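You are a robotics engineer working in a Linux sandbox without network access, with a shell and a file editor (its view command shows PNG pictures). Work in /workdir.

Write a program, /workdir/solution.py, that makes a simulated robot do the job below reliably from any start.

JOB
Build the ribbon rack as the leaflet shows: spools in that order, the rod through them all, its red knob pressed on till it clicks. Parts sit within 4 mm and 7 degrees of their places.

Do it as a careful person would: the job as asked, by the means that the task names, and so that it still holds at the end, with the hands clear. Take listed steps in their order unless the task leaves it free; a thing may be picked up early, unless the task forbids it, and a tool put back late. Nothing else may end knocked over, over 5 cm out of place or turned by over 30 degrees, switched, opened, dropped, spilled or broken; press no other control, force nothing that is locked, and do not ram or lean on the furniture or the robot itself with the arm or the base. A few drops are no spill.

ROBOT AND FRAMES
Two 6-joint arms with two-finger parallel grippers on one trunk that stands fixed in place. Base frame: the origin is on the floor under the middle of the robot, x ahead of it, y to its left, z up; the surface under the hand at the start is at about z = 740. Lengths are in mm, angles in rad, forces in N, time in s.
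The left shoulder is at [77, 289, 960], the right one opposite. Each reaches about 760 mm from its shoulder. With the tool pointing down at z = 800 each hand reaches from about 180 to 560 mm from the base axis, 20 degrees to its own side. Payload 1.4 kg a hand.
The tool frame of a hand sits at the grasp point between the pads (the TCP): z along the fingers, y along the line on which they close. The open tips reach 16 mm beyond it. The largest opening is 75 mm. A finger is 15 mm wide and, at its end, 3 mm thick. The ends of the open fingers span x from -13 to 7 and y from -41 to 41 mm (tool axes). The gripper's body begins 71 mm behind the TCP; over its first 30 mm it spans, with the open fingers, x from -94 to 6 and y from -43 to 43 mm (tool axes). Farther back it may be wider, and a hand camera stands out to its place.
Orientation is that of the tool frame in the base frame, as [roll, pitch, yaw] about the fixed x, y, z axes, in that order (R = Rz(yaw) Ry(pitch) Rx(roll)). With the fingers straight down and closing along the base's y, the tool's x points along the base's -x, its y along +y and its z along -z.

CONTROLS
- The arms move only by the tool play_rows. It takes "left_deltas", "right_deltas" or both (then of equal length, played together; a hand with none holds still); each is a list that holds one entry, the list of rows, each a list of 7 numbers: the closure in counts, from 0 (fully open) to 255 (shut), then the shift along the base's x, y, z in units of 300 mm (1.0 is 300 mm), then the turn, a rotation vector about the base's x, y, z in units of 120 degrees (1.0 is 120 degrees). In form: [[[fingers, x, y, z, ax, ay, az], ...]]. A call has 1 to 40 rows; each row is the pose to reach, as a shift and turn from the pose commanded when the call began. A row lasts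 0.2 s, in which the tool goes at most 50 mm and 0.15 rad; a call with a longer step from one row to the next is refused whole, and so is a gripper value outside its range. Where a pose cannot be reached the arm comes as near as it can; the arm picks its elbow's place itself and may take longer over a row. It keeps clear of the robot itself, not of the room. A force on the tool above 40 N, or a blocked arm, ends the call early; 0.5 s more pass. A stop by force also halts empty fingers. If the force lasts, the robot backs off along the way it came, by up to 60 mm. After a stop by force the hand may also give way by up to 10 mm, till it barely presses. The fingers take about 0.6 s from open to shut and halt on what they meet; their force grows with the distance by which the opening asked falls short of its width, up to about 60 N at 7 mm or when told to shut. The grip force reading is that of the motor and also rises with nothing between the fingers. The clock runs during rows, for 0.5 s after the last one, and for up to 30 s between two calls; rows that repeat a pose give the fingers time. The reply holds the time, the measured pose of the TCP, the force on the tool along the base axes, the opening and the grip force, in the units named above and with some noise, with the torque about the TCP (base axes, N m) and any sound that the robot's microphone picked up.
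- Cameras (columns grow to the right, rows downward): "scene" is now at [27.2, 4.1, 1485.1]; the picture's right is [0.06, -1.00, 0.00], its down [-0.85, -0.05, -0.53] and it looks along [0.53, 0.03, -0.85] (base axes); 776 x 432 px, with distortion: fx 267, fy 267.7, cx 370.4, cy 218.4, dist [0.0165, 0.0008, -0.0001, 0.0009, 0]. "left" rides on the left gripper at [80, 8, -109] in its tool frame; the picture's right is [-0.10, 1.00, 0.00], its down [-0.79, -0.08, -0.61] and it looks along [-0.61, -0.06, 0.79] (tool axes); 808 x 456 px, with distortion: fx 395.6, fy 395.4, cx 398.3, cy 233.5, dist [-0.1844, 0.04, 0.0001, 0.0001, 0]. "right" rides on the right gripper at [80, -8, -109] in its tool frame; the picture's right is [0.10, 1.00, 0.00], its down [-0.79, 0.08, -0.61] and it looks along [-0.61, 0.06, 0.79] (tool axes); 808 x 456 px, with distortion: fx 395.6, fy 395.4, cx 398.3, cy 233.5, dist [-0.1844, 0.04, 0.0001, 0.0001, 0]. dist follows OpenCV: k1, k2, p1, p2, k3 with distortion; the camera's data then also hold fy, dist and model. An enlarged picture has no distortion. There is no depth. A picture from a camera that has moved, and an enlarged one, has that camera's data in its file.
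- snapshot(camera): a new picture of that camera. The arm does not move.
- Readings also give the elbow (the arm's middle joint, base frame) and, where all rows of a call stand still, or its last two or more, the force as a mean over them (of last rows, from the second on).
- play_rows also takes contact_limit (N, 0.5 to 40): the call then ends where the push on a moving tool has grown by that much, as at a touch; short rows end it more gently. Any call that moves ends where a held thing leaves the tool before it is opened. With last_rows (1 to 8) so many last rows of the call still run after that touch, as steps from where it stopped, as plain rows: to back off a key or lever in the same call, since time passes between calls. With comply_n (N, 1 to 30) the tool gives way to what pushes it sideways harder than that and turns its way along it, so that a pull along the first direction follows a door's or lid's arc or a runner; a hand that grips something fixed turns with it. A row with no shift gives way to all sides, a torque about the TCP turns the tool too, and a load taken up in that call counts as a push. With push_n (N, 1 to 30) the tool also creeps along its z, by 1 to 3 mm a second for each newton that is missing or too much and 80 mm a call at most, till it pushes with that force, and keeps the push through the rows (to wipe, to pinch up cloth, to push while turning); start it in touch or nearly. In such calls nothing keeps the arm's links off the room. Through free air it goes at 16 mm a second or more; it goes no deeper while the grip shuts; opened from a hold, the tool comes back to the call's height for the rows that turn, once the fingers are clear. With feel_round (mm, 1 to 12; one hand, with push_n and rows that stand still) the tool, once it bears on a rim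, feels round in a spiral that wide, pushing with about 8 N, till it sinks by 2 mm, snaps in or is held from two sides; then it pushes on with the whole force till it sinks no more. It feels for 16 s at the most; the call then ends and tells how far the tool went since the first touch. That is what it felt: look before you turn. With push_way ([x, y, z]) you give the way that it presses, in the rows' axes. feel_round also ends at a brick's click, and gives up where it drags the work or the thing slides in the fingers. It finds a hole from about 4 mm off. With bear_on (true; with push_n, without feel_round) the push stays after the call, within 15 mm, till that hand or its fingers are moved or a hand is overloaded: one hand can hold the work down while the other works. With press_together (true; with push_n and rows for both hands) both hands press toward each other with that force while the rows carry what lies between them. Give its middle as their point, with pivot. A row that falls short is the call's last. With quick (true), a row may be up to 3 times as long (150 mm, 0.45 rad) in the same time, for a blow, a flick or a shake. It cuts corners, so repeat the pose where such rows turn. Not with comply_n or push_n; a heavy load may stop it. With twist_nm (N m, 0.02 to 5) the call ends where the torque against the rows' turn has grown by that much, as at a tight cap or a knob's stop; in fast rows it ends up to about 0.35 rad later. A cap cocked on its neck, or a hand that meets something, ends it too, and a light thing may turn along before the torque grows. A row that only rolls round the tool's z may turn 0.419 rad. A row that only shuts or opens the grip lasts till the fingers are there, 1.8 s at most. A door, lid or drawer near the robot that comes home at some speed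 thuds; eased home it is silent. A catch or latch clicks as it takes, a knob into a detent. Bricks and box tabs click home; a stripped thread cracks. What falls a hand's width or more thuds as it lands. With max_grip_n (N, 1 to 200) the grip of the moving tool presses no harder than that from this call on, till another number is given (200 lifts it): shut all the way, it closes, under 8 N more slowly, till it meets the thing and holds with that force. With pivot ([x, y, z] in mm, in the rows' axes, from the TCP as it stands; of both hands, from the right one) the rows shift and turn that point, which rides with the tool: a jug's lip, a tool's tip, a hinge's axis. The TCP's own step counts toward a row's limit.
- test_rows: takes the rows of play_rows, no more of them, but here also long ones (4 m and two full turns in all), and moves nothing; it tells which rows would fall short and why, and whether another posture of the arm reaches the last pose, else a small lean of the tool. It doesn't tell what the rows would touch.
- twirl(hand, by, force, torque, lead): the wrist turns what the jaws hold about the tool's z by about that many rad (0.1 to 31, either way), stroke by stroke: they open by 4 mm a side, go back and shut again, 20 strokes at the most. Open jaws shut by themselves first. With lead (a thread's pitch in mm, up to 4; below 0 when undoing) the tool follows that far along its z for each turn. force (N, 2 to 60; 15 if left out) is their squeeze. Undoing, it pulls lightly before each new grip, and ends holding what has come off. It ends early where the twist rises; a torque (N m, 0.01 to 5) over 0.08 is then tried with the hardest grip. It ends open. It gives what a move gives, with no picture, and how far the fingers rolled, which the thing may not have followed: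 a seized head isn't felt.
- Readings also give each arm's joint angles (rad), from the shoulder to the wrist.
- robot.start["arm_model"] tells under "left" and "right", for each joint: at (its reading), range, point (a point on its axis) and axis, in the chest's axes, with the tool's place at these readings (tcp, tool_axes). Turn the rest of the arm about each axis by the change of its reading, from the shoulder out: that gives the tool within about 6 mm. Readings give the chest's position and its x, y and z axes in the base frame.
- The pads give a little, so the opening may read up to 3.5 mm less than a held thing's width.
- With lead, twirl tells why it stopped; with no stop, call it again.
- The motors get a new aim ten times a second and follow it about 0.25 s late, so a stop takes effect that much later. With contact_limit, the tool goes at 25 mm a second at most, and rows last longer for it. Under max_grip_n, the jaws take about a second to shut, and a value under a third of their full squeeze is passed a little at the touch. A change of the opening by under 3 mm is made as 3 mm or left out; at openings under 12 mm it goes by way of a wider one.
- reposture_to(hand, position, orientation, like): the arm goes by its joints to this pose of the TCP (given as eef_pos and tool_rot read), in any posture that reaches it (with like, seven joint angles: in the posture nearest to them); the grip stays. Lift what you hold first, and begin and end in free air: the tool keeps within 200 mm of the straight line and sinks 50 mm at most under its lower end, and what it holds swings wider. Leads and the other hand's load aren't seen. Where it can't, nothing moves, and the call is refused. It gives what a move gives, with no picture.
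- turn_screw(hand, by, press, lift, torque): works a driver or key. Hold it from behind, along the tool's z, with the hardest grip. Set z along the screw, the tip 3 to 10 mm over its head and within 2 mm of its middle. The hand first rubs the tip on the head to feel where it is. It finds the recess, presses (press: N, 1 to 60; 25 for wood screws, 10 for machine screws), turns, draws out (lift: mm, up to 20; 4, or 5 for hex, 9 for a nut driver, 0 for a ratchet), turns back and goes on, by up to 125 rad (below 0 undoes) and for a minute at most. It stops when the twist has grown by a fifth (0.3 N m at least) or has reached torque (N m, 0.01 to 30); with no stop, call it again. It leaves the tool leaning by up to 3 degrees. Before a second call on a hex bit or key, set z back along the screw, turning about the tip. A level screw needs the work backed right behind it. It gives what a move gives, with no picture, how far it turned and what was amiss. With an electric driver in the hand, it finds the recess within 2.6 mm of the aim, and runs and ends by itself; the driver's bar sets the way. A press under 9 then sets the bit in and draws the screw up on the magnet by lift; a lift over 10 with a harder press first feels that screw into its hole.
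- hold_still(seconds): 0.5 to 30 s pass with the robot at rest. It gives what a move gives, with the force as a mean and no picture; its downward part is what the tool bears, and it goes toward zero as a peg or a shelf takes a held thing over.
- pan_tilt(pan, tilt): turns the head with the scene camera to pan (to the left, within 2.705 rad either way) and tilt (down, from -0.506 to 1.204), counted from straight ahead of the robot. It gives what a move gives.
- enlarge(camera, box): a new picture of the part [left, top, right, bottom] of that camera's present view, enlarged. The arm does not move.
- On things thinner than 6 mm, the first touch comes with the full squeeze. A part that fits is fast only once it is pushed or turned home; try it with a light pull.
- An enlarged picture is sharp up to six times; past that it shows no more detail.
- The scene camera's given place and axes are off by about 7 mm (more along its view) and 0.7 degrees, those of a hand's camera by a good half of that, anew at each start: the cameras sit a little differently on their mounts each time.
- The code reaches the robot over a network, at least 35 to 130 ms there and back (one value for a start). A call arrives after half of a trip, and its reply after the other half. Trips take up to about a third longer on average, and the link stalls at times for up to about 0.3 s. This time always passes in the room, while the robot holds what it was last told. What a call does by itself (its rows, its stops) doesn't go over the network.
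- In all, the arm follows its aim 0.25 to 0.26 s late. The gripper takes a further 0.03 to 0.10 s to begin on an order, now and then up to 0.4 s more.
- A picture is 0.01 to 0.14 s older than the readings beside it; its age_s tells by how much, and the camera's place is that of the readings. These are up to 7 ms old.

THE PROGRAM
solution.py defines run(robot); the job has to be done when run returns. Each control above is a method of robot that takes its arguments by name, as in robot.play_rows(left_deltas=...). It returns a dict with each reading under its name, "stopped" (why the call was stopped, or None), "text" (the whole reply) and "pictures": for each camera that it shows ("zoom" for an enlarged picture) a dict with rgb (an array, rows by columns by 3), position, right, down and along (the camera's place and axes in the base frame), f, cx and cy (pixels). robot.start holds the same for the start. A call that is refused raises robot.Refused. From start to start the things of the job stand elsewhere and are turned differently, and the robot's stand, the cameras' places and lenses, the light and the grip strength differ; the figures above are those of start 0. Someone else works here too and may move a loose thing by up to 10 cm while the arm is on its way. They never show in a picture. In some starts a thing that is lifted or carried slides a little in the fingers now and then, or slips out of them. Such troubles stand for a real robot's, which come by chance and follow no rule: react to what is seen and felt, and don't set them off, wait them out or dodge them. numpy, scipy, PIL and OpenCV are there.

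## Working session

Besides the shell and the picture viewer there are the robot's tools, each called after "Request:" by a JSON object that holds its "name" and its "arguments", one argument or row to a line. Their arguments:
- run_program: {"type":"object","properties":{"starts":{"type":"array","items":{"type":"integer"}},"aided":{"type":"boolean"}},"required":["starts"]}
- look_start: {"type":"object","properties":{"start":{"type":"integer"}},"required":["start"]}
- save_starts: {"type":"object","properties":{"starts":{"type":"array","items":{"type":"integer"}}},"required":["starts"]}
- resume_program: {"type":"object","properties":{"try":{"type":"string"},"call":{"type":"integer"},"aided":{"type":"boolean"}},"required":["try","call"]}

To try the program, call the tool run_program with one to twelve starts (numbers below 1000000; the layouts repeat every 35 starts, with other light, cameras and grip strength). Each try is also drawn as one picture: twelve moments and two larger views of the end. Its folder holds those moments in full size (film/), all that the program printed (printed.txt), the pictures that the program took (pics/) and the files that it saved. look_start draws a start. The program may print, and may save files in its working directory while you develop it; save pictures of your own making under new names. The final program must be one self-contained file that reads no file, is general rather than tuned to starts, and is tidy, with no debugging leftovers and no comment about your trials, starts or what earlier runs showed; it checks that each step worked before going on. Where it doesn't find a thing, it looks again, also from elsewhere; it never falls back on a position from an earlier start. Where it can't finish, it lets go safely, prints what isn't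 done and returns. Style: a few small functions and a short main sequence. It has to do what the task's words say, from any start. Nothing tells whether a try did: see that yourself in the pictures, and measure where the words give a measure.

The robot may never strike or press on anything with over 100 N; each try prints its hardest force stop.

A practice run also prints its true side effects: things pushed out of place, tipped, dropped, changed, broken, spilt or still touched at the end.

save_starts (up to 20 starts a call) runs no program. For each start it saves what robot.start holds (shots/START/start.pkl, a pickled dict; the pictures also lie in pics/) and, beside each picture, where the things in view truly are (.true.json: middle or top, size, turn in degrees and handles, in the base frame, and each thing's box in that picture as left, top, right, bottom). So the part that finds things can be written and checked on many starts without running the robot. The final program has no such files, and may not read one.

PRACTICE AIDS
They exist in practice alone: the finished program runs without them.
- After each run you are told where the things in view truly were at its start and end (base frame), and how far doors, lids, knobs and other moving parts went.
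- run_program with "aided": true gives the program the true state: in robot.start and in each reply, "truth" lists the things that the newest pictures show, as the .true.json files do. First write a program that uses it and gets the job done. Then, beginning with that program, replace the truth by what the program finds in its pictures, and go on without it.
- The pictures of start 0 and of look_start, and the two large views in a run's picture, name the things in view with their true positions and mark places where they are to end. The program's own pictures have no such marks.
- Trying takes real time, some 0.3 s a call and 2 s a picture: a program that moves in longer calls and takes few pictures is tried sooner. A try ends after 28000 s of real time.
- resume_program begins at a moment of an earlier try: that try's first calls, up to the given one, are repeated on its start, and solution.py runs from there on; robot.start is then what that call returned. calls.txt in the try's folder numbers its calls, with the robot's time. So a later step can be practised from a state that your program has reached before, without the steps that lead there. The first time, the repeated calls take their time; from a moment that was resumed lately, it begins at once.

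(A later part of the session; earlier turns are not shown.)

```bash
cd /workdir && cat src/a_geometry.py src/b_shapes.py src/f_cell.py
```

```text
"""Builds the ribbon rack: the ends into the base, the spools in the leaflet's order, the rod, the knob.

Each part is known as an edge model. A look lays that model on a picture, which corrects both the
part's pose and the error of the arm that carries the camera. Lengths are in mm. Poses are 4 x 4
matrices; a motion is a shift followed by a rotation vector; a spread is in mm and degrees.
The rack's own frame has x from the rod's head to the knob, and the label on the side of -y.
"""
import copy
from collections import namedtuple

import cv2
import numpy as np
from scipy.spatial import ConvexHull
from scipy.spatial.transform import Rotation

inv, norm = np.linalg.inv, np.linalg.norm
X, Y, Z = np.eye(3)

TABLE, TRAY, RIM = 740., 746., 758.       # heights of the table, a tray's floor and its rim
TRUNK = (183., 878.)                      # how far ahead and how high the robot's own body reaches
CLEAR = 895.                              # height at which a hand and its load pass over everything
FEET, AXIS = 2., 46.                      # height of the base's feet, and of the rod's axis above them
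SLOT, PITCH = 59., 28.25                  # half the distance of the ends; distance of the spools
ROD, HEAD = 141., 17.                     # lengths of the rod's shaft and head
TIP = ROD - SLOT - 4                      # where the rod's tip is when its head lies against the rack
PAD = np.array([-1.5, 0, 9])              # the middle of the pads in the tool frame


class Trouble(Exception):
    """A step went wrong and may be tried again."""


# ---------------------------------------------------------------- poses

def twist(motion):
    motion = np.asarray(motion, float)
    T = np.tile(np.eye(4), motion.shape[:-1] + (1, 1))
    T[..., :3, :3], T[..., :3, 3] = Rotation.from_rotvec(motion[..., 3:]).as_matrix(), motion[..., :3]
    return T


def shift(x=0., y=0., z=0.):
    return twist([x, y, z, 0, 0, 0])


def turn(axis, degrees):
    return twist(np.multiply.outer(np.radians(degrees), np.r_[0, 0, 0, axis]))


def gap(goal, T):
    """The motion, along the parent's axes and about T's origin, that takes T to the goal."""
    R = goal[..., :3, :3] @ np.swapaxes(T[..., :3, :3], -1, -2)
    return np.concatenate([goal[..., :3, 3] - T[..., :3, 3], Rotation.from_matrix(R).as_rotvec()], axis=-1)


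def nudge(T, motion):
    """The inverse of gap."""
    return twist(motion + np.r_[T[:3, 3], 0, 0, 0]) @ shift(*-T[:3, 3]) @ T


def path(poses, step, swing=.1):
    """Straight ways from each pose to the next, in steps of at most so many mm and rad."""
    steps = []
    for start, goal in zip(poses, poses[1:]):
        way = gap(goal, start)
        n = int(max(norm(way[:3]) / step, norm(way[3:]) / swing)) + 1
        steps += [nudge(start, way * k / n) for k in range(1, n + 1)]
    return steps


def adjoint(T):
    """Carries small motions from the frame T to its parent."""
    R = T[:3, :3]
    return np.block([[R, np.cross(T[:3, 3], R.T).T], [0 * R, R]])


def apply(T, points):
    """The points as seen from the parent of a pose, or of each of many poses."""
    return np.asarray(points, float) @ np.swapaxes(T[..., :3, :3], -1, -2) + (T[:, None] if T.ndim > 2 else T)[..., :3, 3]


def unit(v):
    return v / np.maximum(norm(v, axis=-1, keepdims=True), 1e-9)


def angle(a, b):
    return np.degrees(np.arccos(np.clip(unit(a) @ unit(b), -1, 1)))


def heading(v):
    return np.degrees(np.arctan2(v[1], v[0]))


def grip(point, yaw, tilt):
    """The tool's pose with the pads at a point: fingers down, leaning toward the camera's side by tilt."""
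    return shift(*point) @ turn(Z, yaw) @ turn(Y, 180 - tilt) @ shift(*-PAD)


def camera_pose(picture):
    T = shift(*picture['position'])
    T[:3, :3] = Rotation.from_matrix(np.transpose([picture[k] for k in ('right', 'down', 'along')])).as_matrix()
    return T


# ---------------------------------------------------------------- the shapes of the parts

def box(xs, ys, zs):
    return np.array([(x, y, z) for x in xs for y in ys for z in zs], float)


class Shape:
    """Edges that show in pictures, and convex solids that hide them. Round parts lie along x."""
    SPACING = 1.5

    def __init__(self):
        self.points = self.ways = self.corners = np.zeros((0, 3))
        self.tubes, self.solids = [], []

    def steps(self, length, least=1):
        n = max(least, round(length / self.SPACING))
        return (np.arange(n) + .5) / n

    def add(self, points, ways):
        self.points, self.ways = np.vstack([self.points, points]), np.vstack([self.ways, ways])

    def line(self, *corners):
        corners = np.array(corners, float)
        for a, b in zip(corners, corners[1:]):
            t = self.steps(norm(b - a))
            self.add(a + np.outer(t, b - a), np.outer(t * 0 + 1, unit(b - a)))

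    def ring(self, x, r, arc=2 * np.pi):
        a = arc * self.steps(arc * r, 28)
        self.add(np.c_[0 * a + x, r * np.cos(a), r * np.sin(a)], np.c_[0 * a, -np.sin(a), np.cos(a)])

    def tube(self, x0, x1, r):
        self.tubes.append((x0 + (x1 - x0) * self.steps(abs(x1 - x0), 2), r))

    def solid(self, corners):
        self.corners = np.vstack([self.corners, corners])
        self.solids.append(np.unique(ConvexHull(corners).equations.round(4), axis=0))

    def turned(self, *profile):
        a = np.linspace(0, 2 * np.pi, 20, endpoint=False)
        self.solid(np.vstack([np.c_[0 * a + x, r * np.cos(a), r * np.sin(a)] for x, r in profile]))

    def edges(self, eye):
        """Points and directions of all edges, with the outlines of tubes as seen from the eye."""
        points, ways = [self.points], [self.ways]
        for x, r in self.tubes:
            for side in (1, -1):
                a = np.arctan2(eye[2], eye[1]) + side * np.arccos(r / max(r, norm(eye[1:])))
                points.append(np.c_[x, 0 * x + r * np.cos(a), 0 * x + r * np.sin(a)])
                ways.append(np.tile(X, (len(x), 1)))
        return np.vstack(points), np.vstack(ways)

    def hides(self, points, eye, grow):
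        hidden = np.zeros(len(points), bool)
        for planes in self.solids:
            a = points @ planes[:, :3].T + planes[:, 3] - grow
            b = planes[:, :3] @ eye + planes[:, 3] - grow
            t = a / np.where(abs(a - b) < 1e-9, 1e-9, a - b)
            enter = np.where(a > 0, np.where(b > 0, 2, t), 0).max(axis=1)
            hidden |= enter < np.where((b > 0) & (a <= 0), t, 1).min(axis=1)
        return hidden

    def width(self, hold):
        """How far apart the fingers are when they hold the shape in this way."""
        between = box((-6, -3, 0, 3, 6), np.arange(-40, 40, .25), (-6, -3, 0, 3, 6))
        inside = between[self.distance(apply(hold, PAD + between)) < 0, 1]
        return inside.max(initial=0) - inside.min(initial=0)

    def distance(self, points):
        return np.min([(points @ planes[:, :3].T + planes[:, 3]).max(axis=-1) for planes in self.solids], axis=0)


def base_shape():
    s = Shape()
    s.solid(box((-85, 85), (-44, 44), (0, 16)))
    s.solid(box((-70, 70), (-30, 30), (-FEET, 0)))
    for z in (0, 16):
        s.line((-85, -44, z), (85, -44, z), (85, 44, z), (-85, 44, z), (-85, -44, z))
    for a in (1, -1):
        rail = [(a * 28.75, 16), (a * 28.75, 29.6), (a * 23.7, 29.6), (a * 8.1, 18.65)]
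        s.solid([(x, y, z) for x in (-53.6, 53.6) for y, z in rail + [(a * 8.1, 16)]])
        for y, z in rail:
            s.line((-53.6, y, z), (53.6, y, z))
        for x in (53.9, 64.2):
            s.line((a * x, -44, 16), (a * x, 44, 16))
        for b in (1, -1):
            s.line((a * 85, b * 44, 0), (a * 85, b * 44, 16))
            s.line((a * 54.8, b * 44, 16), (a * 54.8, b * 21.1, 16), (a * 63.3, b * 21.1, 16), (a * 63.3, b * 44, 16))
            s.line(*[(b * 53.6, y, z) for y, z in rail])
    for x in (-PITCH, 0, PITCH):
        s.solid(np.vstack([box((x - 1.55, x + 1.55), (-22, 22), (16, 34)), box((x,), (-19, 19), (36,))]))
        s.line((x, -19, 36), (x, 19, 36))
        for a in (1, -1):
            s.line(*[(x + a * 1.55, y, z) for y, z in ((-22, 28.6), (-22, 34), (22, 34), (22, 28.6))])
            s.line((x - 1.55, a * 22, 34), (x + 1.55, a * 22, 34))
    return s


def end_shape():
    s = Shape()
    arch = [(28 * np.cos(a), 28 * np.sin(a)) for a in np.linspace(0, np.pi, 15)]
    s.solid([(x, y, z) for x in (-4, 4) for y, z in arch + [(28, -30), (-28, -30)]])
    s.solid(box((-4, 4), (-20, 20), (-42, -30)))
    s.tube(-4, 4, 28)
    foot = [(28, 0), (28, -30), (20, -30), (20, -42), (-20, -42), (-20, -30), (-28, -30), (-28, 0)]
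    for a in (1, -1):
        s.ring(a * 4, 28, np.pi)
        s.ring(a * 4, 5.35)
        s.line(*[(a * 4, y, z) for y, z in foot])
        for y, z in ((28, -30), (20, -42)):
            s.line((-4, a * y, z), (4, a * y, z))
    return s


def spool_shape():
    s = Shape()
    s.turned((-10.35, 25.2), (10.35, 25.2))
    s.tube(-10.35, 10.35, 25.2)
    for a in (1, -1):
        s.turned((a * 10.35, 27), (a * 12, 27))
        for x, r in ((12, 27), (10.35, 27), (10.35, 25.2), (12, 18.4), (12, 11.25), (12, 7.5)):
            s.ring(a * x, r)
    return s


def rod_shape():
    """The origin is at the tip."""
    s = Shape()
    shaft, head = [(0, 3), (-2, 5)], [(-ROD, 9), (-ROD - 2, 11), (-ROD - HEAD + 3, 11), (-ROD - HEAD, 8)]
    s.turned(*shaft, (-ROD, 5))
    s.turned(*head)
    s.tube(-2, -ROD, 5)
    s.tube(-ROD - 2, -ROD - HEAD + 3, 11)
    for x, r in shaft + head:
        s.ring(x, r)
    return s


def knob_shape():
    """The origin is at the mouth of the bore."""
    s = Shape()
    s.turned((0, 10.1), (.9, 11), (14, 11), (17, 7.9))
    s.tube(.9, 14, 11)
    for x, r in ((0, 5.23), (.9, 11), (11.35, 11), (14, 11), (17, 7.9)):
        s.ring(x, r)
    return s


def gripper_shape(opening):
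    s = Shape()
    s.solid(box((-95, 7), (-58, 58), (-60, -100)))
    s.solid(box((-75, -12), (-32, 32), (-100, -250)))
    for a in (1, -1):
        def finger(*points):
            return [(x, a * (opening / 2 + y), z) for x, y, z in points]
        waist = [(5.5, 0, -11.6), (5.5, 7.6, -11.6), (-31, 0, -11.6), (-31, 5, -11.6)]
        s.solid(finger((5.1, 0, 16), (5.1, 3.2, 16), (-7.8, 0, 14.3), (-7.8, 3.2, 14.3), *waist))
        s.solid(finger(*waist, *box((6, -75), (0, 30), (-60,)), *box((-95,), (0, 30), (-47, -60))))
        s.line(*finger((5.09, 3.18, 14.47), (5.47, 7.55, -11.57), (5.63, 19.85, -41.3)))
        s.line(*finger((5.09, 0, 15.97), (5.09, 3.18, 15.97)))
        s.line(*finger((5.09, 0, 15.47), (-7.8, 0, 14.26), (-44.1, 1.72, -27.5)))
    return s


# ---------------------------------------------------------------- the workplace

ROUND = turn(X, np.arange(0, 360, 15))
EVEN = turn(Z, [0, 180])
COLOURS = ('red', 'yellow', 'teal', 'purple')
REST = (250, 490, 980)                    # where the left hand waits; the right one waits opposite


class Cell:
    """The robot and the parts."""

    def __init__(self, robot):
        self.robot, self.belief = robot, Belief()
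        self.head = Head(robot, self.belief)
        self.hands = self.left, self.right = [Hand(robot, self.belief, side) for side in ('left', 'right')]
        level, up, down = np.eye(4), turn(Y, -90), turn(Y, 90)
        self.base = Part(self.belief, 'base', 'wood', base_shape(), (4000, 25000), [(level, 180)], EVEN)
        self.ends = [Part(self.belief, 'end', 'white', end_shape(), (350, 6000), [(level, 180), (up, 360)], EVEN)
                     for _ in range(2)]
        self.spools = [Part(self.belief, colour + ' spool', colour, spool_shape(), (450, 3000), [(level, 180), (up, 1)],
                            np.concatenate(EVEN[:, None] @ ROUND), .2) for colour in COLOURS]
        self.rod = Part(self.belief, 'rod', 'wood', rod_shape(), (350, 4000), [(level, 360)], ROUND)
        self.knob = Part(self.belief, 'knob', 'red', knob_shape(), (200, 800), [(up, 1), (down, 1), (level, 360)], ROUND, .65)
        self.parts = [self.base, *self.spools, *self.ends, self.rod, self.knob]
        self.holders, self.top, self.colours = [], None, None

    def known(self, but=None):
        return [part for part in self.parts if not part.lost and (but is None or but not in (part, part.parent))]

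    def outfit(self, part):
        """The part's shape, hidden where other parts sit on it."""
        shape = copy.copy(part.shape)
        shape.solids = shape.solids + [planes @ inv(other.local) for other in self.parts if other.parent is part
                                       for planes in other.shape.solids]
        return shape

    def view(self, camera, points, margin, subject=None):
        blockers = [(gripper_shape(hand.opening), hand.pose, .7 if hand is camera else 3) for hand in self.hands]
        blockers += [(part.shape, part.pose, -.1) for part in self.known(subject)]
        return View(camera.lens.picture(camera.eye, points, margin), camera.eye, blockers)

    def plausible(self, view, part, T):
        """Whether the part at this pose would show its colour, and would not be where another one is."""
        apart = all(norm(apply(T, part.middle) - other.centre) > 15 for other in self.known(part))
        return apart and (not part.tint or view.tinted(part.shape, T, part.colour) > part.tint)

    def sight(self, camera, part, reach, poses):
        """The best fit of the part near any of the poses: its score, its start, and what the belief takes in."""
        view = self.view(camera, apply(part.pose, part.shape.corners), reach, part)
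        ray = part.centre - camera.eye[:3, 3]
        blur = .06 + .15 * norm(ray) / view.f
        bias = covariance(np.repeat([blur, np.degrees(blur / part.radius)], 3))
        bias[:3, :3] += np.outer(ray, ray) * (.4 * blur / part.radius) ** 2
        A = self.belief.relative(part, camera)
        doubt = A @ self.belief.P @ A.T + bias
        for score, T, narrowed, start in view.match(self.outfit(part), poses, doubt, reach):
            surprise = gap(T, start) @ np.linalg.solve(doubt, gap(T, start))
            if surprise < 90 and (reach < 20 or self.plausible(view, part, T)):
                return score, start, (T, doubt, narrowed)
        return 0., None, None

    def look(self, camera, part, reach=12):
        """Looks for a part within reach of where it is believed to be."""
        score, _, seen = self.sight(camera, part, reach, [part.pose])
        if score > GOOD:
            self.belief.correct(part, camera, *seen)
        return score > GOOD

    def overview(self):
        """Takes a view of the whole workplace from the head, and sorts its colours."""
        self.top = self.view(self.head, [(250, -430, TABLE), (250, 560, TABLE), (720, 0, TABLE)], 0)
        table = np.median(self.top.colours(box(range(380, 700, 10), range(-450, 550, 10), (TABLE,))), axis=0)
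        self.colours = masks(self.top.rgb, table)

    def bare(self, points):
        """Whether the overview shows nothing but the table, or wood, under each point."""
        bare = cv2.morphologyEx(self.colours['table'] | self.colours['wood'], cv2.MORPH_CLOSE, np.ones((3, 3)))
        return self.top.colours(points * (1, 1, 0) + TABLE * Z, bare) > 0

    def spots(self, part):
        """Where the overview has patches of the part's colour and size."""
        view, colours = self.top, self.colours
        taken, spots = [other.centre for other in self.known(part) if other.colour == part.colour], []
        for area, pixel in blobs(colours[part.colour]) + (blobs(colours['wood'] | colours['table']) if part is self.rod else []):
            spot = view.cast(pixel, TRAY + 15)
            area *= (apply(inv(view.T), spot)[2] / view.f) ** 2
            if part.area[0] < area < part.area[1] and 170 < spot[0] < 720 and abs(spot[1]) < 650:
                if all(norm((other - spot)[:2]) > 22 for other in taken + spots):
                    spots.append(spot)
        return spots

    def seek(self, part):
        """Finds a loose part wherever it lies; if it does not, the part stays lost."""
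        last = part.pose
        spots = sorted(self.spots(part), key=lambda spot: norm(spot - part.centre)) + [part.centre]
        surface, height, tilt = (TABLE, .3, .1) if part is self.base else (TRAY - 1, 5, 3)
        spread, best = (30, 30, height, tilt, tilt, 10), (GOOD, last, None)
        for poses in [*(part.lying(spot, surface) for spot in spots), [last]]:
            if best[0] < SURE:
                part.put(None, poses[0], spread)
                best = max(best, self.sight(self.head, part, 40, poses), key=lambda sight: sight[0])
        _, start, seen = best
        part.put(None, start, spread)
        if seen:
            self.belief.correct(part, self.head, *seen)
            part.local = min(part.local @ part.turns, key=lambda pose: norm(gap(pose, last)[3:]))
            part.lost = False

    def survey(self):
        """Finds the base and all loose parts anew; for what is missing, once more with the hands elsewhere."""
        self.holders = []
        for part in self.parts:
            part.lost = part.parent is None
        for rest in (REST, (130, 560, 900)):
            self.park(*self.hands, rest=rest)
            self.overview()
            for part in self.parts:
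                if part.lost:
                    self.seek(part)
            if not any(part.lost for part in self.parts):
                return
        raise Trouble('not to be seen: ' + ', '.join(part.name for part in self.parts if part.lost))

    def read_leaflet(self):
        """Puts the spools in the order in which the leaflet draws their colours side by side."""
        colours = masks(self.view(self.head, box((640, 950), (-300, 450), (TABLE, TABLE + 60)), 0).rgb)
        rows = [[]]
        for spool in self.spools:
            rows = [row + [blob] for row in rows for blob in blobs(colours[spool.colour])[:5]]

        def looseness(row):
            return np.ptp([pixel for _, pixel in row], axis=0).sum() / min(area for area, _ in row) ** .5
        row = min(rows, key=looseness, default=None)
        if row is None or looseness(row) > 5:
            raise Trouble('the leaflet is not to be read')
        self.spools = [self.spools[k] for k in np.argsort([pixel[0] for _, pixel in row])]

    def park(self, *hands, rest=REST):
        for hand in hands:
            side = 1 if hand is self.left else -1
            goal = grip(np.multiply(rest, (1, side, 1)), side * 20, 0)
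            if norm(gap(goal, hand.pose)[:3]) > 40:
                hand.travel(goal)
```

```bash
cd /workdir && cat src/c_pictures.py src/d_belief.py; cat dev/hooks.py dev/resume.sh /tmp/x.py /tmp/ed.py
```

```text
# ---------------------------------------------------------------- laying shapes on pictures

GOOD, SURE = .5, .68                      # shares of a part's edges that show where it is seen, and seen well


class View:
    """An undistorted picture, the pose of its camera, and the shapes that may hide something in it."""
    CELL, TURNS = 3, 12

    def __init__(self, picture, T, blockers=(), faint=.008):
        self.rgb, self.T, self.blockers = picture['rgb'], T, blockers
        self.f, self.centre = picture['f'], np.array([picture['cx'], picture['cy']])
        self.size = np.array(self.rgb.shape[1::-1])
        log = cv2.GaussianBlur(np.log(self.rgb.astype(np.float32) + 25), (0, 0), .9)
        log = 2 * log - log.mean(axis=2, keepdims=True)
        self.gx, self.gy = (cv2.Sobel(log, cv2.CV_32F, dx, 1 - dx) / 8 for dx in (1, 0))
        self.faint = max(faint, 3 * np.median(norm(self.gx, axis=2)))
        self.maps = np.array([self.edge_map(k * np.pi / self.TURNS) for k in range(self.TURNS)])

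    def edge_map(self, a):
        """A coarse map of the edges whose normal has the direction a."""
        c = self.clarity(self.gx, self.gy, np.float32(np.cos(a)), np.float32(np.sin(a))) ** 2
        c = cv2.dilate(c / (c + np.float32(self.faint ** 2)), np.ones((3, 3)))
        return cv2.GaussianBlur(cv2.resize(c, tuple(self.size // self.CELL), interpolation=cv2.INTER_AREA), (0, 0), .7)

    @staticmethod
    def clarity(gx, gy, nx, ny):
        across, along = (np.sqrt(np.einsum('...i,...i', g, g)) for g in (gx * nx + gy * ny, gy * nx - gx * ny))
        return np.maximum(across - 1.5 * along, 0)

    def project(self, points):
        P = apply(inv(self.T), points)
        return self.f * P[..., :2] / np.maximum(P[..., 2:], 1) + self.centre

    def cast(self, pixel, height):
        """The point at this height that the pixel shows."""
        ray = self.T[:3, :3] @ np.r_[(pixel - self.centre) / self.f, 1]
        return self.T[:3, 3] + ray * (height - self.T[2, 3]) / ray[2]

    def colours(self, points, mask=None):
        u, v = np.moveaxis(np.clip(self.project(points).round().astype(int), 0, self.size - 1), -1, 0)
        return (self.rgb if mask is None else mask)[v, u]

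    def outline(self, shape, T):
        """The shape's visible edge points, their pixels, and the edges' normals in the picture."""
        eye = self.T[:3, 3]
        points, ways = shape.edges(apply(inv(T), eye))
        points, ways = apply(T, points), ways @ T[:3, :3].T
        uv = self.project(points)
        seen = ((uv > 4) & (uv < self.size - 5)).all(axis=1) & (norm(np.cross(ways, unit(points - eye)), axis=1) > .15)
        for other, pose, grow in [(shape, T, -.12), *self.blockers]:
            if other.solids:
                seen[seen] = ~other.hides(apply(inv(pose), points[seen]), apply(inv(pose), eye), grow)
        way = unit(self.project(points + .1 * ways) - uv)
        return points[seen], uv[seen], np.c_[-way[:, 1], way[:, 0]][seen]

    def crossings(self, uv, normals, reach):
        """The offsets of the picture's edges that cross each normal within reach, and their weights."""
        steps = np.arange(-reach, reach + 1.)
        at = (uv[:, None] + steps[:, None] * normals[:, None]).astype(np.float32)
        gx, gy = (cv2.remap(g, at[..., 0], at[..., 1], cv2.INTER_LINEAR) for g in (self.gx, self.gy))
        c = self.clarity(gx, gy, normals[:, None, :1], normals[:, None, 1:])
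        a, b, d = c[:, :-2], c[:, 1:-1], c[:, 2:]
        peak = (b > a) & (b >= d)
        offsets = steps[1:-1] + np.where(peak, (d - a) / np.maximum(2 * (2 * b - a - d), 1e-9), 0)
        return offsets, peak * b * b / (b * b + self.faint ** 2)

    def slopes(self, points, normals, T):
        """How many pixels the points go along their normals for a small motion of the pose T."""
        P = apply(inv(self.T), points)
        g = (self.f / P[:, 2:] * np.c_[normals, -(normals * P[:, :2]).sum(axis=1) / P[:, 2]]) @ self.T[:3, :3].T
        return np.c_[g, np.cross(points - T[:3, 3], g)]

    def shifts(self, shape, T, reach, count):
        """The pixel shifts within reach (mm) at which the outline matches best, each after its score."""
        points, uv, normals = self.outline(shape, T)
        if len(points) < 12:
            return []
        n = int(reach * self.f / apply(inv(self.T), points.mean(axis=0))[2] / self.CELL) + 1
        maps = np.pad(self.maps, ((0, 0), (n, n + 1), (n, n + 1)))
        kinds = np.round(np.arctan2(normals[:, 1], normals[:, 0]) / np.pi * self.TURNS).astype(int) % self.TURNS
        some = np.linspace(0, len(uv) - 1, min(len(uv), 250)).astype(int)
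        total = sum(maps[k, v:v + 2 * n + 1, u:u + 2 * n + 1] for k, (u, v) in zip(kinds[some], uv[some].astype(int) // self.CELL))
        v, u = np.nonzero(total == cv2.dilate(total, np.ones((5, 5))))
        return [(total[v[i], u[i]] / len(some), (np.array([u[i], v[i]]) - n) * self.CELL)
                for i in np.argsort(-total[v, u])[:count]]

    def fit(self, shape, expected, doubt, T):
        """Slides the shape from T onto the edges; gives the share that match, the pose and its covariance."""
        prior = inv(doubt)
        for blur in (4, 3, 2, 1.4, 1, 1):
            points, uv, normals = self.outline(shape, T)
            if len(points) < 12:
                return 0., T, doubt
            J, (offsets, weights) = self.slopes(points, normals, T), self.crossings(uv, normals, int(3 * blur) + 2)
            step = np.zeros(6)
            for _ in range(5):
                w = weights * np.exp(-.5 * ((offsets - (J @ step)[:, None]) / blur) ** 2)
                total = w.sum(axis=1)
                trust = total / (total + .3) / (4 + blur ** 2)
                H = J.T @ (trust[:, None] * J) + prior
                step = np.linalg.solve(H, J.T @ (trust * (w * offsets).sum(axis=1) / (total + 1e-9)) - prior @ gap(T, expected))
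            T = nudge(T, step)
        surprise = gap(T, expected) @ prior @ gap(T, expected)
        return (w.max(axis=1).sum() - surprise) / len(w), T, inv(H)

    def tinted(self, shape, T, colour):
        """The share of the shape's edges that have the colour beside them."""
        u, v = self.outline(shape, T)[1].round().astype(int).T
        return cv2.dilate(masks(self.rgb)[colour], np.ones((7, 7)))[v, u].sum() / max(len(u), 1)

    def match(self, shape, poses, doubt, reach):
        """Fits near any of the poses, the best first: what fit gives, and that pose."""
        def fits(guesses, count):
            starts = [(score, pixels, T, pose) for T, pose in guesses for score, pixels in self.shifts(shape, T, reach, 3)]
            for _, pixels, T, pose in sorted(starts, key=lambda start: -start[0])[:count]:
                J = self.slopes(np.tile(apply(T, shape.points.mean(axis=0)), (2, 1)), np.eye(2), T)[:, :3]
                way = doubt[:3, :3] @ J.T @ np.linalg.solve(J @ doubt[:3, :3] @ J.T, pixels)
                yield *self.fit(shape, pose, doubt, shift(*way) @ T), pose
        found = list(fits(zip(poses, poses), 3 if len(poses) == 1 else 6))
        if len(poses) == 1 and all(fit[0] < SURE for fit in found):
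            errors = np.random.default_rng(0).multivariate_normal(np.zeros(6), 2 * doubt, 30, check_valid='ignore')
            found += fits([(nudge(poses[0], error), poses[0]) for error in errors], 4)
        return sorted(found, key=lambda fit: -fit[0])


HUES = {'table': (0, 0), 'wood': (.1, .14), 'white': (-.13, -.18), 'blue': (-.23, -.29),
        'red': (.7, -.3), 'yellow': (.03, .7), 'teal': (-.8, -.2), 'purple': (.15, -.8)}


def masks(rgb, table=(170, 142, 114)):
    """Which pixels have which colour; HUES are log(red / green) and log(green / blue), less the table's."""
    log = np.log((cv2.GaussianBlur(rgb.astype(np.float32), (0, 0), .8) + 3) / np.add(table, 3, dtype=np.float32))
    nearest = np.argmin([(log[..., 0] - log[..., 1] - a) ** 2 + (log[..., 1] - log[..., 2] - b) ** 2
                         for a, b in HUES.values()], axis=0)
    found = {name: cv2.medianBlur((nearest == k).astype(np.uint8), 3) for k, name in enumerate(HUES)}
    return found | {'white': cv2.morphologyEx(found['white'], cv2.MORPH_OPEN, np.ones((4, 4)))}


def blobs(mask):
    """The area and the middle of each patch of a mask, the largest first."""
    _, _, stats, middles = cv2.connectedComponentsWithStats(cv2.morphologyEx(mask, cv2.MORPH_CLOSE, np.ones((3, 3))))
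    return sorted(zip(stats[1:, cv2.CC_STAT_AREA], middles[1:]), key=lambda blob: -blob[0])


# ---------------------------------------------------------------- what is believed about the room

def covariance(spread):
    return np.diag(np.r_[spread[:3], np.radians(spread[3:])] ** 2)


class Belief:
    """One Kalman filter for the parts' poses, the head camera's pose and the arms' joint offsets."""

    def __init__(self):
        self.members, self.P = [], np.zeros((0, 0))

    def join(self, member):
        member.slot = slice(len(self.P), len(self.P) + 6)
        self.members.append(member)
        self.P = np.pad(self.P, (0, 6))

    def doubt(self, member, extra, afresh=False):
        if afresh:
            self.P[member.slot] = self.P[:, member.slot] = 0
        self.P[member.slot, member.slot] += extra

    def relative(self, thing, camera):
        """How the errors of all members move the thing against the camera."""
        A = np.zeros((6, len(self.P)))
        for member, sign in ((thing, 1), (camera, -1)):
            while member is not None:
                A[:, member.slot] += sign * adjoint(shift(*-thing.pose[:3, 3])) @ member.leverage()
                member = member.parent
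        return A

    def correct(self, thing, camera, seen, before, after):
        """Takes in that the camera saw the thing at a pose, which narrowed its covariance."""
        seen = inv(camera.pose) @ seen
        gain = self.P @ self.relative(thing, camera).T @ inv(before)
        self.P -= gain @ (before - after) @ gain.T
        change = gain @ gap(camera.pose @ seen, thing.pose)
        for member in self.members:
            member.adjust(change[member.slot])


class Body:
    """Something with an uncertain pose: in the room, in a hand or in the rack."""

    def __init__(self, belief):
        self.belief, self.parent, self.local = belief, None, shift(400, 0, TABLE)
        belief.join(self)

    @property
    def frame(self):
        return np.eye(4) if self.parent is None else self.parent.pose

    @property
    def pose(self):
        return self.frame @ self.local

    def leverage(self):
        return adjoint(self.frame @ shift(*self.local[:3, 3]))

    def adjust(self, motion):
        self.local = nudge(self.local, motion)

    def doubt(self, spread, about=None, afresh=False):
        lever = adjoint(shift(*(0 * X if about is None else about - self.local[:3, 3])))
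        self.belief.doubt(self, lever @ covariance(spread) @ lever.T, afresh)

    def put(self, parent, local, spread, about=None):
        self.parent, self.local = parent, local
        self.doubt(spread, about, afresh=True)


class Part(Body):
    """rests: the ways it can lie on a surface; turns: the turns that leave its shape the same."""

    def __init__(self, belief, name, colour, shape, area, rests, turns, tint=0.):
        super().__init__(belief)
        self.name, self.colour, self.shape, self.area = name, colour, shape, area
        self.rests, self.turns, self.tint, self.lost = rests, turns, tint, True
        self.middle = (shape.corners.min(axis=0) + shape.corners.max(axis=0)) / 2
        self.radius = norm(shape.corners - self.middle, axis=1).max()

    @property
    def centre(self):
        return apply(self.pose, self.middle)

    def lying(self, spot, surface):
        """All the poses in which it could rest with its middle over the spot."""
        poses = []
        for rest, span in self.rests:
            T = shift(0, 0, surface - apply(rest, self.shape.corners)[:, 2].min()) @ shift(*-apply(rest, self.middle)[:2]) @ rest
            poses += list(shift(*spot[:2]) @ turn(Z, np.arange(0, span, 400 / self.radius)) @ T)
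        return poses


class Lens:
    """The optics of one camera."""

    def __init__(self, robot, name):
        self.robot, self.name, self.data = robot, name, robot.start['pictures'][name]

    def picture(self, eye, points, margin):
        """An enlarged picture of the points, with a margin (mm) round them."""
        P = apply(inv(eye), points)
        depth = np.maximum(P[:, 2:], 30)
        xy, f, size = P[:, :2] / depth, self.data['f'], np.array(self.data['rgb'].shape[1::-1])
        r2, (k1, k2) = (xy ** 2).sum(axis=1, keepdims=True), self.data.get('dist', (0, 0))[:2]
        uv = np.clip([self.data['cx'], self.data['cy']] + f * xy * (1 + k1 * r2 + k2 * r2 ** 2), 0, size)
        share = ((np.ptp(uv, axis=0) + 2 * margin * f / depth.mean()) / size).max()
        half = size * np.clip(share, max(1 / 6, .16 * f / depth.mean()), 1) / 2
        middle = np.clip((uv.min(axis=0) + uv.max(axis=0)) / 2, half, size - half)
        corners = [int(n) for n in np.r_[middle - half, middle + half]]
        return self.robot.enlarge(camera=self.name, box=corners)['pictures']['zoom']


class Head(Body):
    def __init__(self, robot, belief):
        super().__init__(belief)
        self.robot, self.lens = robot, Lens(robot, 'scene')

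    @property
    def eye(self):
        return self.pose

    def aim(self, pan, tilt):
        self.robot.pan_tilt(pan=pan, tilt=tilt)
        self.put(None, camera_pose(self.robot.snapshot(camera='scene')['pictures']['scene']), (5, 5, 7, .6, .6, .6))


# ======== development hooks
import pickle, traceback, os
np.set_printoptions(precision=1,suppress=True,linewidth=170)
DBG=dict(n=0,calls=0,t=0.,cell=None,truth=None,save=True,views={})
def _d(m): return np.r_[m[:3],np.degrees(m[3:])]
_LOG=open('log.txt','w',buffering=1)
def log(*a): print(f"[{DBG['calls']} {DBG['t']:.0f}s]",*a,file=_LOG)
_print=print
def print(*a,**k):
    if 'file' in k: return _print(*a,**k)
    _print(f"[{DBG['calls']}]",*a); log('PRINT',*a)
_tinted=View.tinted
def tinted(s,shape,T,c):
    r=_tinted(s,shape,T,c); log('     tint',c,round(r,2)); return r
View.tinted=tinted
class Spy:
    def __init__(s,r): s._r=r; s.start=r.start; s.Refused=r.Refused
    def __getattr__(s,k):
        f=getattr(s._r,k)
        def g(**kw):
            r=f(**kw); DBG['calls']+=1; DBG['t']=r.get('time',DBG['t']) or DBG['t']
            if r.get('truth'): DBG['truth']=r['truth']
            if r.get('stopped'): log('   STOP',k,r['stopped'])
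            for key in r:
                if 'sound' in key or 'heard' in key:
                    if r[key]: log('   SOUND',key,r[key])
            if k=='play_rows' and len([x for x in kw if 'deltas' not in x]): log('   call',{x:kw[x] for x in kw if 'deltas' not in x},'F',[r[h+'_wrist_force'] for h in('left','right') if h+'_deltas' in kw]); DBG['last']=r
            return r
        return g
_match=View.match
def match(s,shape,poses,doubt,reach):
    f=_match(s,shape,poses,doubt,reach); DBG['fit']=(s,shape,f,poses); DBG['chi']=gap(f[0][1],f[0][3])@np.linalg.solve(doubt,gap(f[0][1],f[0][3])) if f else 0; return f
View.match=match
_sight=Cell.sight
def sight(s,camera,part,reach,poses):
    r=_sight(s,camera,part,reach,poses)
    v,shape,f,ps=DBG['fit']; DBG['n']+=1; cam=getattr(camera,'side','head')
    txt=f"{DBG['n']} {cam} {part.name} {'ok' if r[0]>GOOD else 'FAIL'} {' '.join('%.2f'%x[0] for x in f[:2])}"
    log(' look',txt,_d(gap(f[0][1],f[0][3])) if f else '','chi',round(DBG['chi']))
    if DBG['save']:
        os.makedirs('looks',exist_ok=True)
        cv2.imwrite('looks/%03d.jpg'%DBG['n'],overlay(v,shape,f[0][1] if f else ps[0],txt)[...,::-1])
    return r
Cell.sight=sight
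def traced(name,show=None):
    f=globals()[name]
    def g(*a,**k):
        if not show: log('>>',name,*[getattr(x,'name',getattr(x,'side',x if isinstance(x,(int,float)) else '')) for x in a[1:]])
        r=f(*a,**k)
        if show: log('  =',name,show(r,*a))
        return r
    globals()[name]=g
for n in ('get_ready','study_base','set_base','fit_end','fit_spool','fetch','fit_rod','fit_knob','get_clear','empty_hands','take_rod','inspect','bring_knob','slip_on','squeeze','take_hold','relay','tidy','put_back','give_up'):
    if n in globals(): traced(n)
traced('offset',lambda r,*a:(a[1].name,_d(r)))
traced('label_votes',lambda r,*a:round(float(r),3))
traced('work_place',lambda r,*a:(r[:3,3],round(heading(r[:2,0]))))
traced('choose',lambda r,c,h,p,*a:(h.side,p.name,round(float(r.effort),2),'z',np.round((p.pose@r.turn@r.grip)[:3,2]*10,0),'yaw',round(heading(-(p.pose@r.turn@r.grip)[:2,0])),'to',r.place[:3,3],np.round(r.place[:3,0]*10)))
_jaws=Hand.jaws
def jaws(s,o,*a,**k):
    _jaws(s,o,*a,**k)
    if o==0: log('   grip',s.side,s.opening)
Hand.jaws=jaws
_arrive=Hand.arrive
def arrive(s,reply,reading,free):
    _arrive(s,reply,reading,free)
    e=_d(gap(reading,s.reading))
    if free and norm(s.force)>6: log('   FORCE',s.side,s.force,e)
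    if free and (norm(e[:3])>6 or norm(e[3:])>2): log('   SHORT',s.side,e,' | '.join(l for l in reply['text'].split('\n') if ': [' not in l[:30] and len(l)>34))
Hand.arrive=arrive
_look=Cell.look
def look(s,camera,part,*a,**k):
    b=part.local.copy(); r=_look(s,camera,part,*a,**k)
    if isinstance(part.parent,Hand):
        e=_d(gap(part.local,b))
        if norm(e[:3])>2 or norm(e[3:])>3: log('   SLID',part.name,e)
    return r
Cell.look=look
_overview=Cell.overview
def overview(s):
    _overview(s); cv2.imwrite('overview%d.png'%DBG['calls'],s.top.rgb[...,::-1])
Cell.overview=overview
KEEP=('local','offsets','closure','mount','aim','reading','joints','opening','force','source','way_out','lost')
RESUME=None
def dump(c,tag):
    m=c.belief.members; ix=lambda x:None if x is None else m.index(x)
    st=c.robot.start
    slim={k:v for k,v in st.items() if k not in('pictures','truth','text')}
    slim['pictures']={k:{a:(b.shape if a=='rgb' else b) for a,b in p.items()} for k,p in st['pictures'].items()}
    S=dict(P=c.belief.P,start=slim,spools=[ix(x) for x in c.spools],holders=[([ix(p) for p in c.parts if p.shape is s][0],T) for s,T in c.holders],
      members=[({k:v for k,v in vars(x).items() if k in KEEP},ix(x.parent),ix(getattr(x,'load',None))) for x in m],calls=DBG['calls'],tag=tag,extra={k:v for k,v in vars(c).items() if isinstance(v,(np.ndarray,float,int,bool))})
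    os.makedirs('states',exist_ok=True); pickle.dump(S,open('states/%03d_%s.pkl'%(DBG['calls'],tag),'wb'))
_ci=Cell.__init__
def ci(s,r):
    DBG['cell']=s
    if not RESUME: return _ci(s,r)
    S=RESUME; truth=r.start.get('truth'); r.start=dict(S['start'],truth=truth)
    r.start['pictures']={k:dict(p,rgb=np.zeros(p['rgb'],np.uint8)) for k,p in S['start']['pictures'].items()}
    _ci(s,r); m=s.belief.members; s.belief.P=S['P']; DBG['calls']=S['calls']; vars(s).update(S['extra'])
    for x,(v,p,l) in zip(m,S['members']):
        vars(x).update(v); x.parent=None if p is None else m[p]
        if isinstance(x,Hand): x.load=None if l is None else m[l]; x.adjust(0.)
    s.spools=[m[i] for i in S['spools']]; s.holders=[(m[i].shape,T) for i,T in S['holders']]
Cell.__init__=ci
_attempt=attempt
def attempt(cell,step,*a):
    tag=[k for k,v in {**globals(),'survey':Cell.survey}.items() if v is step][0]+''.join(map(str,a))
    if RESUME and not DBG.get('resumed'):
        if tag!=RESUME['tag']: return True
        DBG['resumed']=True
    dump(cell,tag)
    return _attempt(cell,step,*a)
_run=run
def run(robot):
    try: _run(Spy(robot))
    except Exception as e: log(traceback.format_exc()); print('CRASH',DBG['calls'],repr(e),[f.name for f in traceback.extract_tb(e.__traceback__) if f.name!='g'])
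    c=DBG['cell']
    if robot.start.get('truth'):
        T={}
        for t in robot.snapshot(camera='scene')['truth']: T.setdefault(t['name'],[]).append(t)
        try:
            b=T['ribbon rack base'][0]; B=inv(shift(*b['centre'][:2],742)@turn(Z,b['yaw']))
            want=[(k+' ribbon spool',0,((i-1.5)*PITCH,0,45.5)) for i,k in enumerate(COLOURS)]+[('wooden ribbon rod',0,(-1,0,46)),('red end knob',0,(74.5,0,46))]
            e=[norm(apply(B,T[n][i]['centre'])-w) for n,i,w in want]+[norm(abs(apply(B,t['centre']))-(59,0,39)) for t in T['white rack end']]
            print('VERDICT','good' if max(e)<4 else 'BAD',np.array(e))
        except Exception as x: print('VERDICT BAD',repr(x))
    for h in c.hands: log('offsets',h.side,np.degrees(h.offsets))
    for p in c.known()[:0]: log(p.name,p.centre,round(heading(p.pose[:2,0])))
#!/bin/bash
# usage: dev/resume.sh RUN TAG [extra files]
cd /workdir; f=$(ls runs/$1/states/*_$2.pkl | head -1); shift 2
python3 -c "
import base64,zlib,sys
print('import base64,zlib; RESUME=pickle.loads(zlib.decompress(base64.b64decode(%r)))'%base64.b64encode(zlib.compress(open('$f','rb').read())).decode())" > /tmp/resume_state.py
./build.sh /tmp/resume_state.py "$@"; echo $f
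_ph=press_home
def press_home(cell, hand, place, cams):
    out=[]
    for k in range(16):
        aside=(0,-.4)
        line_up(cell, hand, shift(*aside, 15) @ place, cams, (.5, .8, 1.5)); o0=offset(cell,hand.load,place)[:3]
        hand.press(carrying(hand, cell.base.pose @ shift(*aside) @ place), 20)
        _print(o0,offset(cell,hand.load,place)[:3],hand.force)
        hand.move(carrying(hand, cell.base.pose @ shift(z=16) @ place), speed=6)
        check_load(cell, hand, cams)
        hand.move(carrying(hand, cell.base.pose @ shift(-3,0,40) @ place))
        steer(cell, hand, shift(-3, 0, 16) @ place, 2)
    _ph(cell,hand,place,cams)
def fit_spool(*a): raise SystemExit
_run2=run
def run(robot):
    try: _run2(robot)
    except SystemExit: pass
import re
def sub(f,a,b,n=1):
    s=open(f).read(); assert s.count(a)>=1,(f,a); assert n==0 or s.count(a)==n,(f,a,s.count(a)); open(f,'w').write(s.replace(a,b))
def between(f,a,b,new):
    s=open(f).read(); i=s.index(a); j=s.index(b,i) if b else len(s); open(f,'w').write(s[:i]+new+s[j:])
A,B,C,D,E_,F,G,H,M=['/workdir/src/'+x for x in ('a_geometry.py','b_shapes.py','c_pictures.py','d_belief.py','e_hand.py','f_cell.py','g_handling.py','h_steps.py','z_main.py')]
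```

```bash
cd /workdir && ls runs | tail -20; cat runs/047*/printed.txt
```

```text
043_start49
043_start50
043_start51
043_start52
043_start53
044_start0
045_start42
045_start43
045_start44
045_start45
045_start49
045_start52
045_start53
045_start54
045_start55
045_start56
045_start57
045_start58
046_start44
047_start44
[ 0.4  0.1 14.1] [0.3 0.1 7.5] [-3.7 -1.8 10.5]
[ 0.2 -0.5 15.4] [-0.4 -0.2  2.5] [-0.7  0.5  0.4]
[ 0.5  0.1 15.6] [0.4 0.2 2.1] [ 0.4 -1.7  1.1]
[-0.  -0.5 15.4] [ 0.7 -0.2  7.3] [-3.6 -1.8 11.9]
[ 0.  -0.3 15.9] [-0.5 -0.5  1.3] [-0.6  0.4  0.8]
[ 0.3 -0.4 14. ] [-0.1  0.1  8.4] [-5.  -3.6 10.4]
[ 0.6 -0.  14.7] [ 1.9 -0.   7.4] [-4.5 -3.2 10.5]
[-0.2  0.1 16.1] [ 0.1 -0.6  7.8] [-6.4 -4.6 12.3]
[-0.3 -0.2 14.9] [ 0.  -0.   8.1] [-3.9 -1.7 11.9]
[-0.1 -1.1 15. ] [ 0.5 -0.3  1.1] [0. 0. 0.]
[-0.1 -0.3 15.5] [-0.1 -0.3  7.7] [-6.3 -5.7 10.3]
[-0.4 -0.4 15.8] [ 0.3 -0.2  7.8] [-2.9 -1.1 12. ]
[-0.1 -0.  14.8] [ 0.1 -0.4  7.7] [-3.2 -1.2 10.9]
[-0.2 -0.5 15. ] [ 0.1 -0.7  0.3] [1.2 2.4 0.5]
[ 0.2 -0.3 15.6] [-0.4  0.6  7.9] [-5.3 -4.5 10.2]
[ 0.6 -0.1 15.2] [ 0.7 -0.   1.3] [-1.1  0.   1.1]
```

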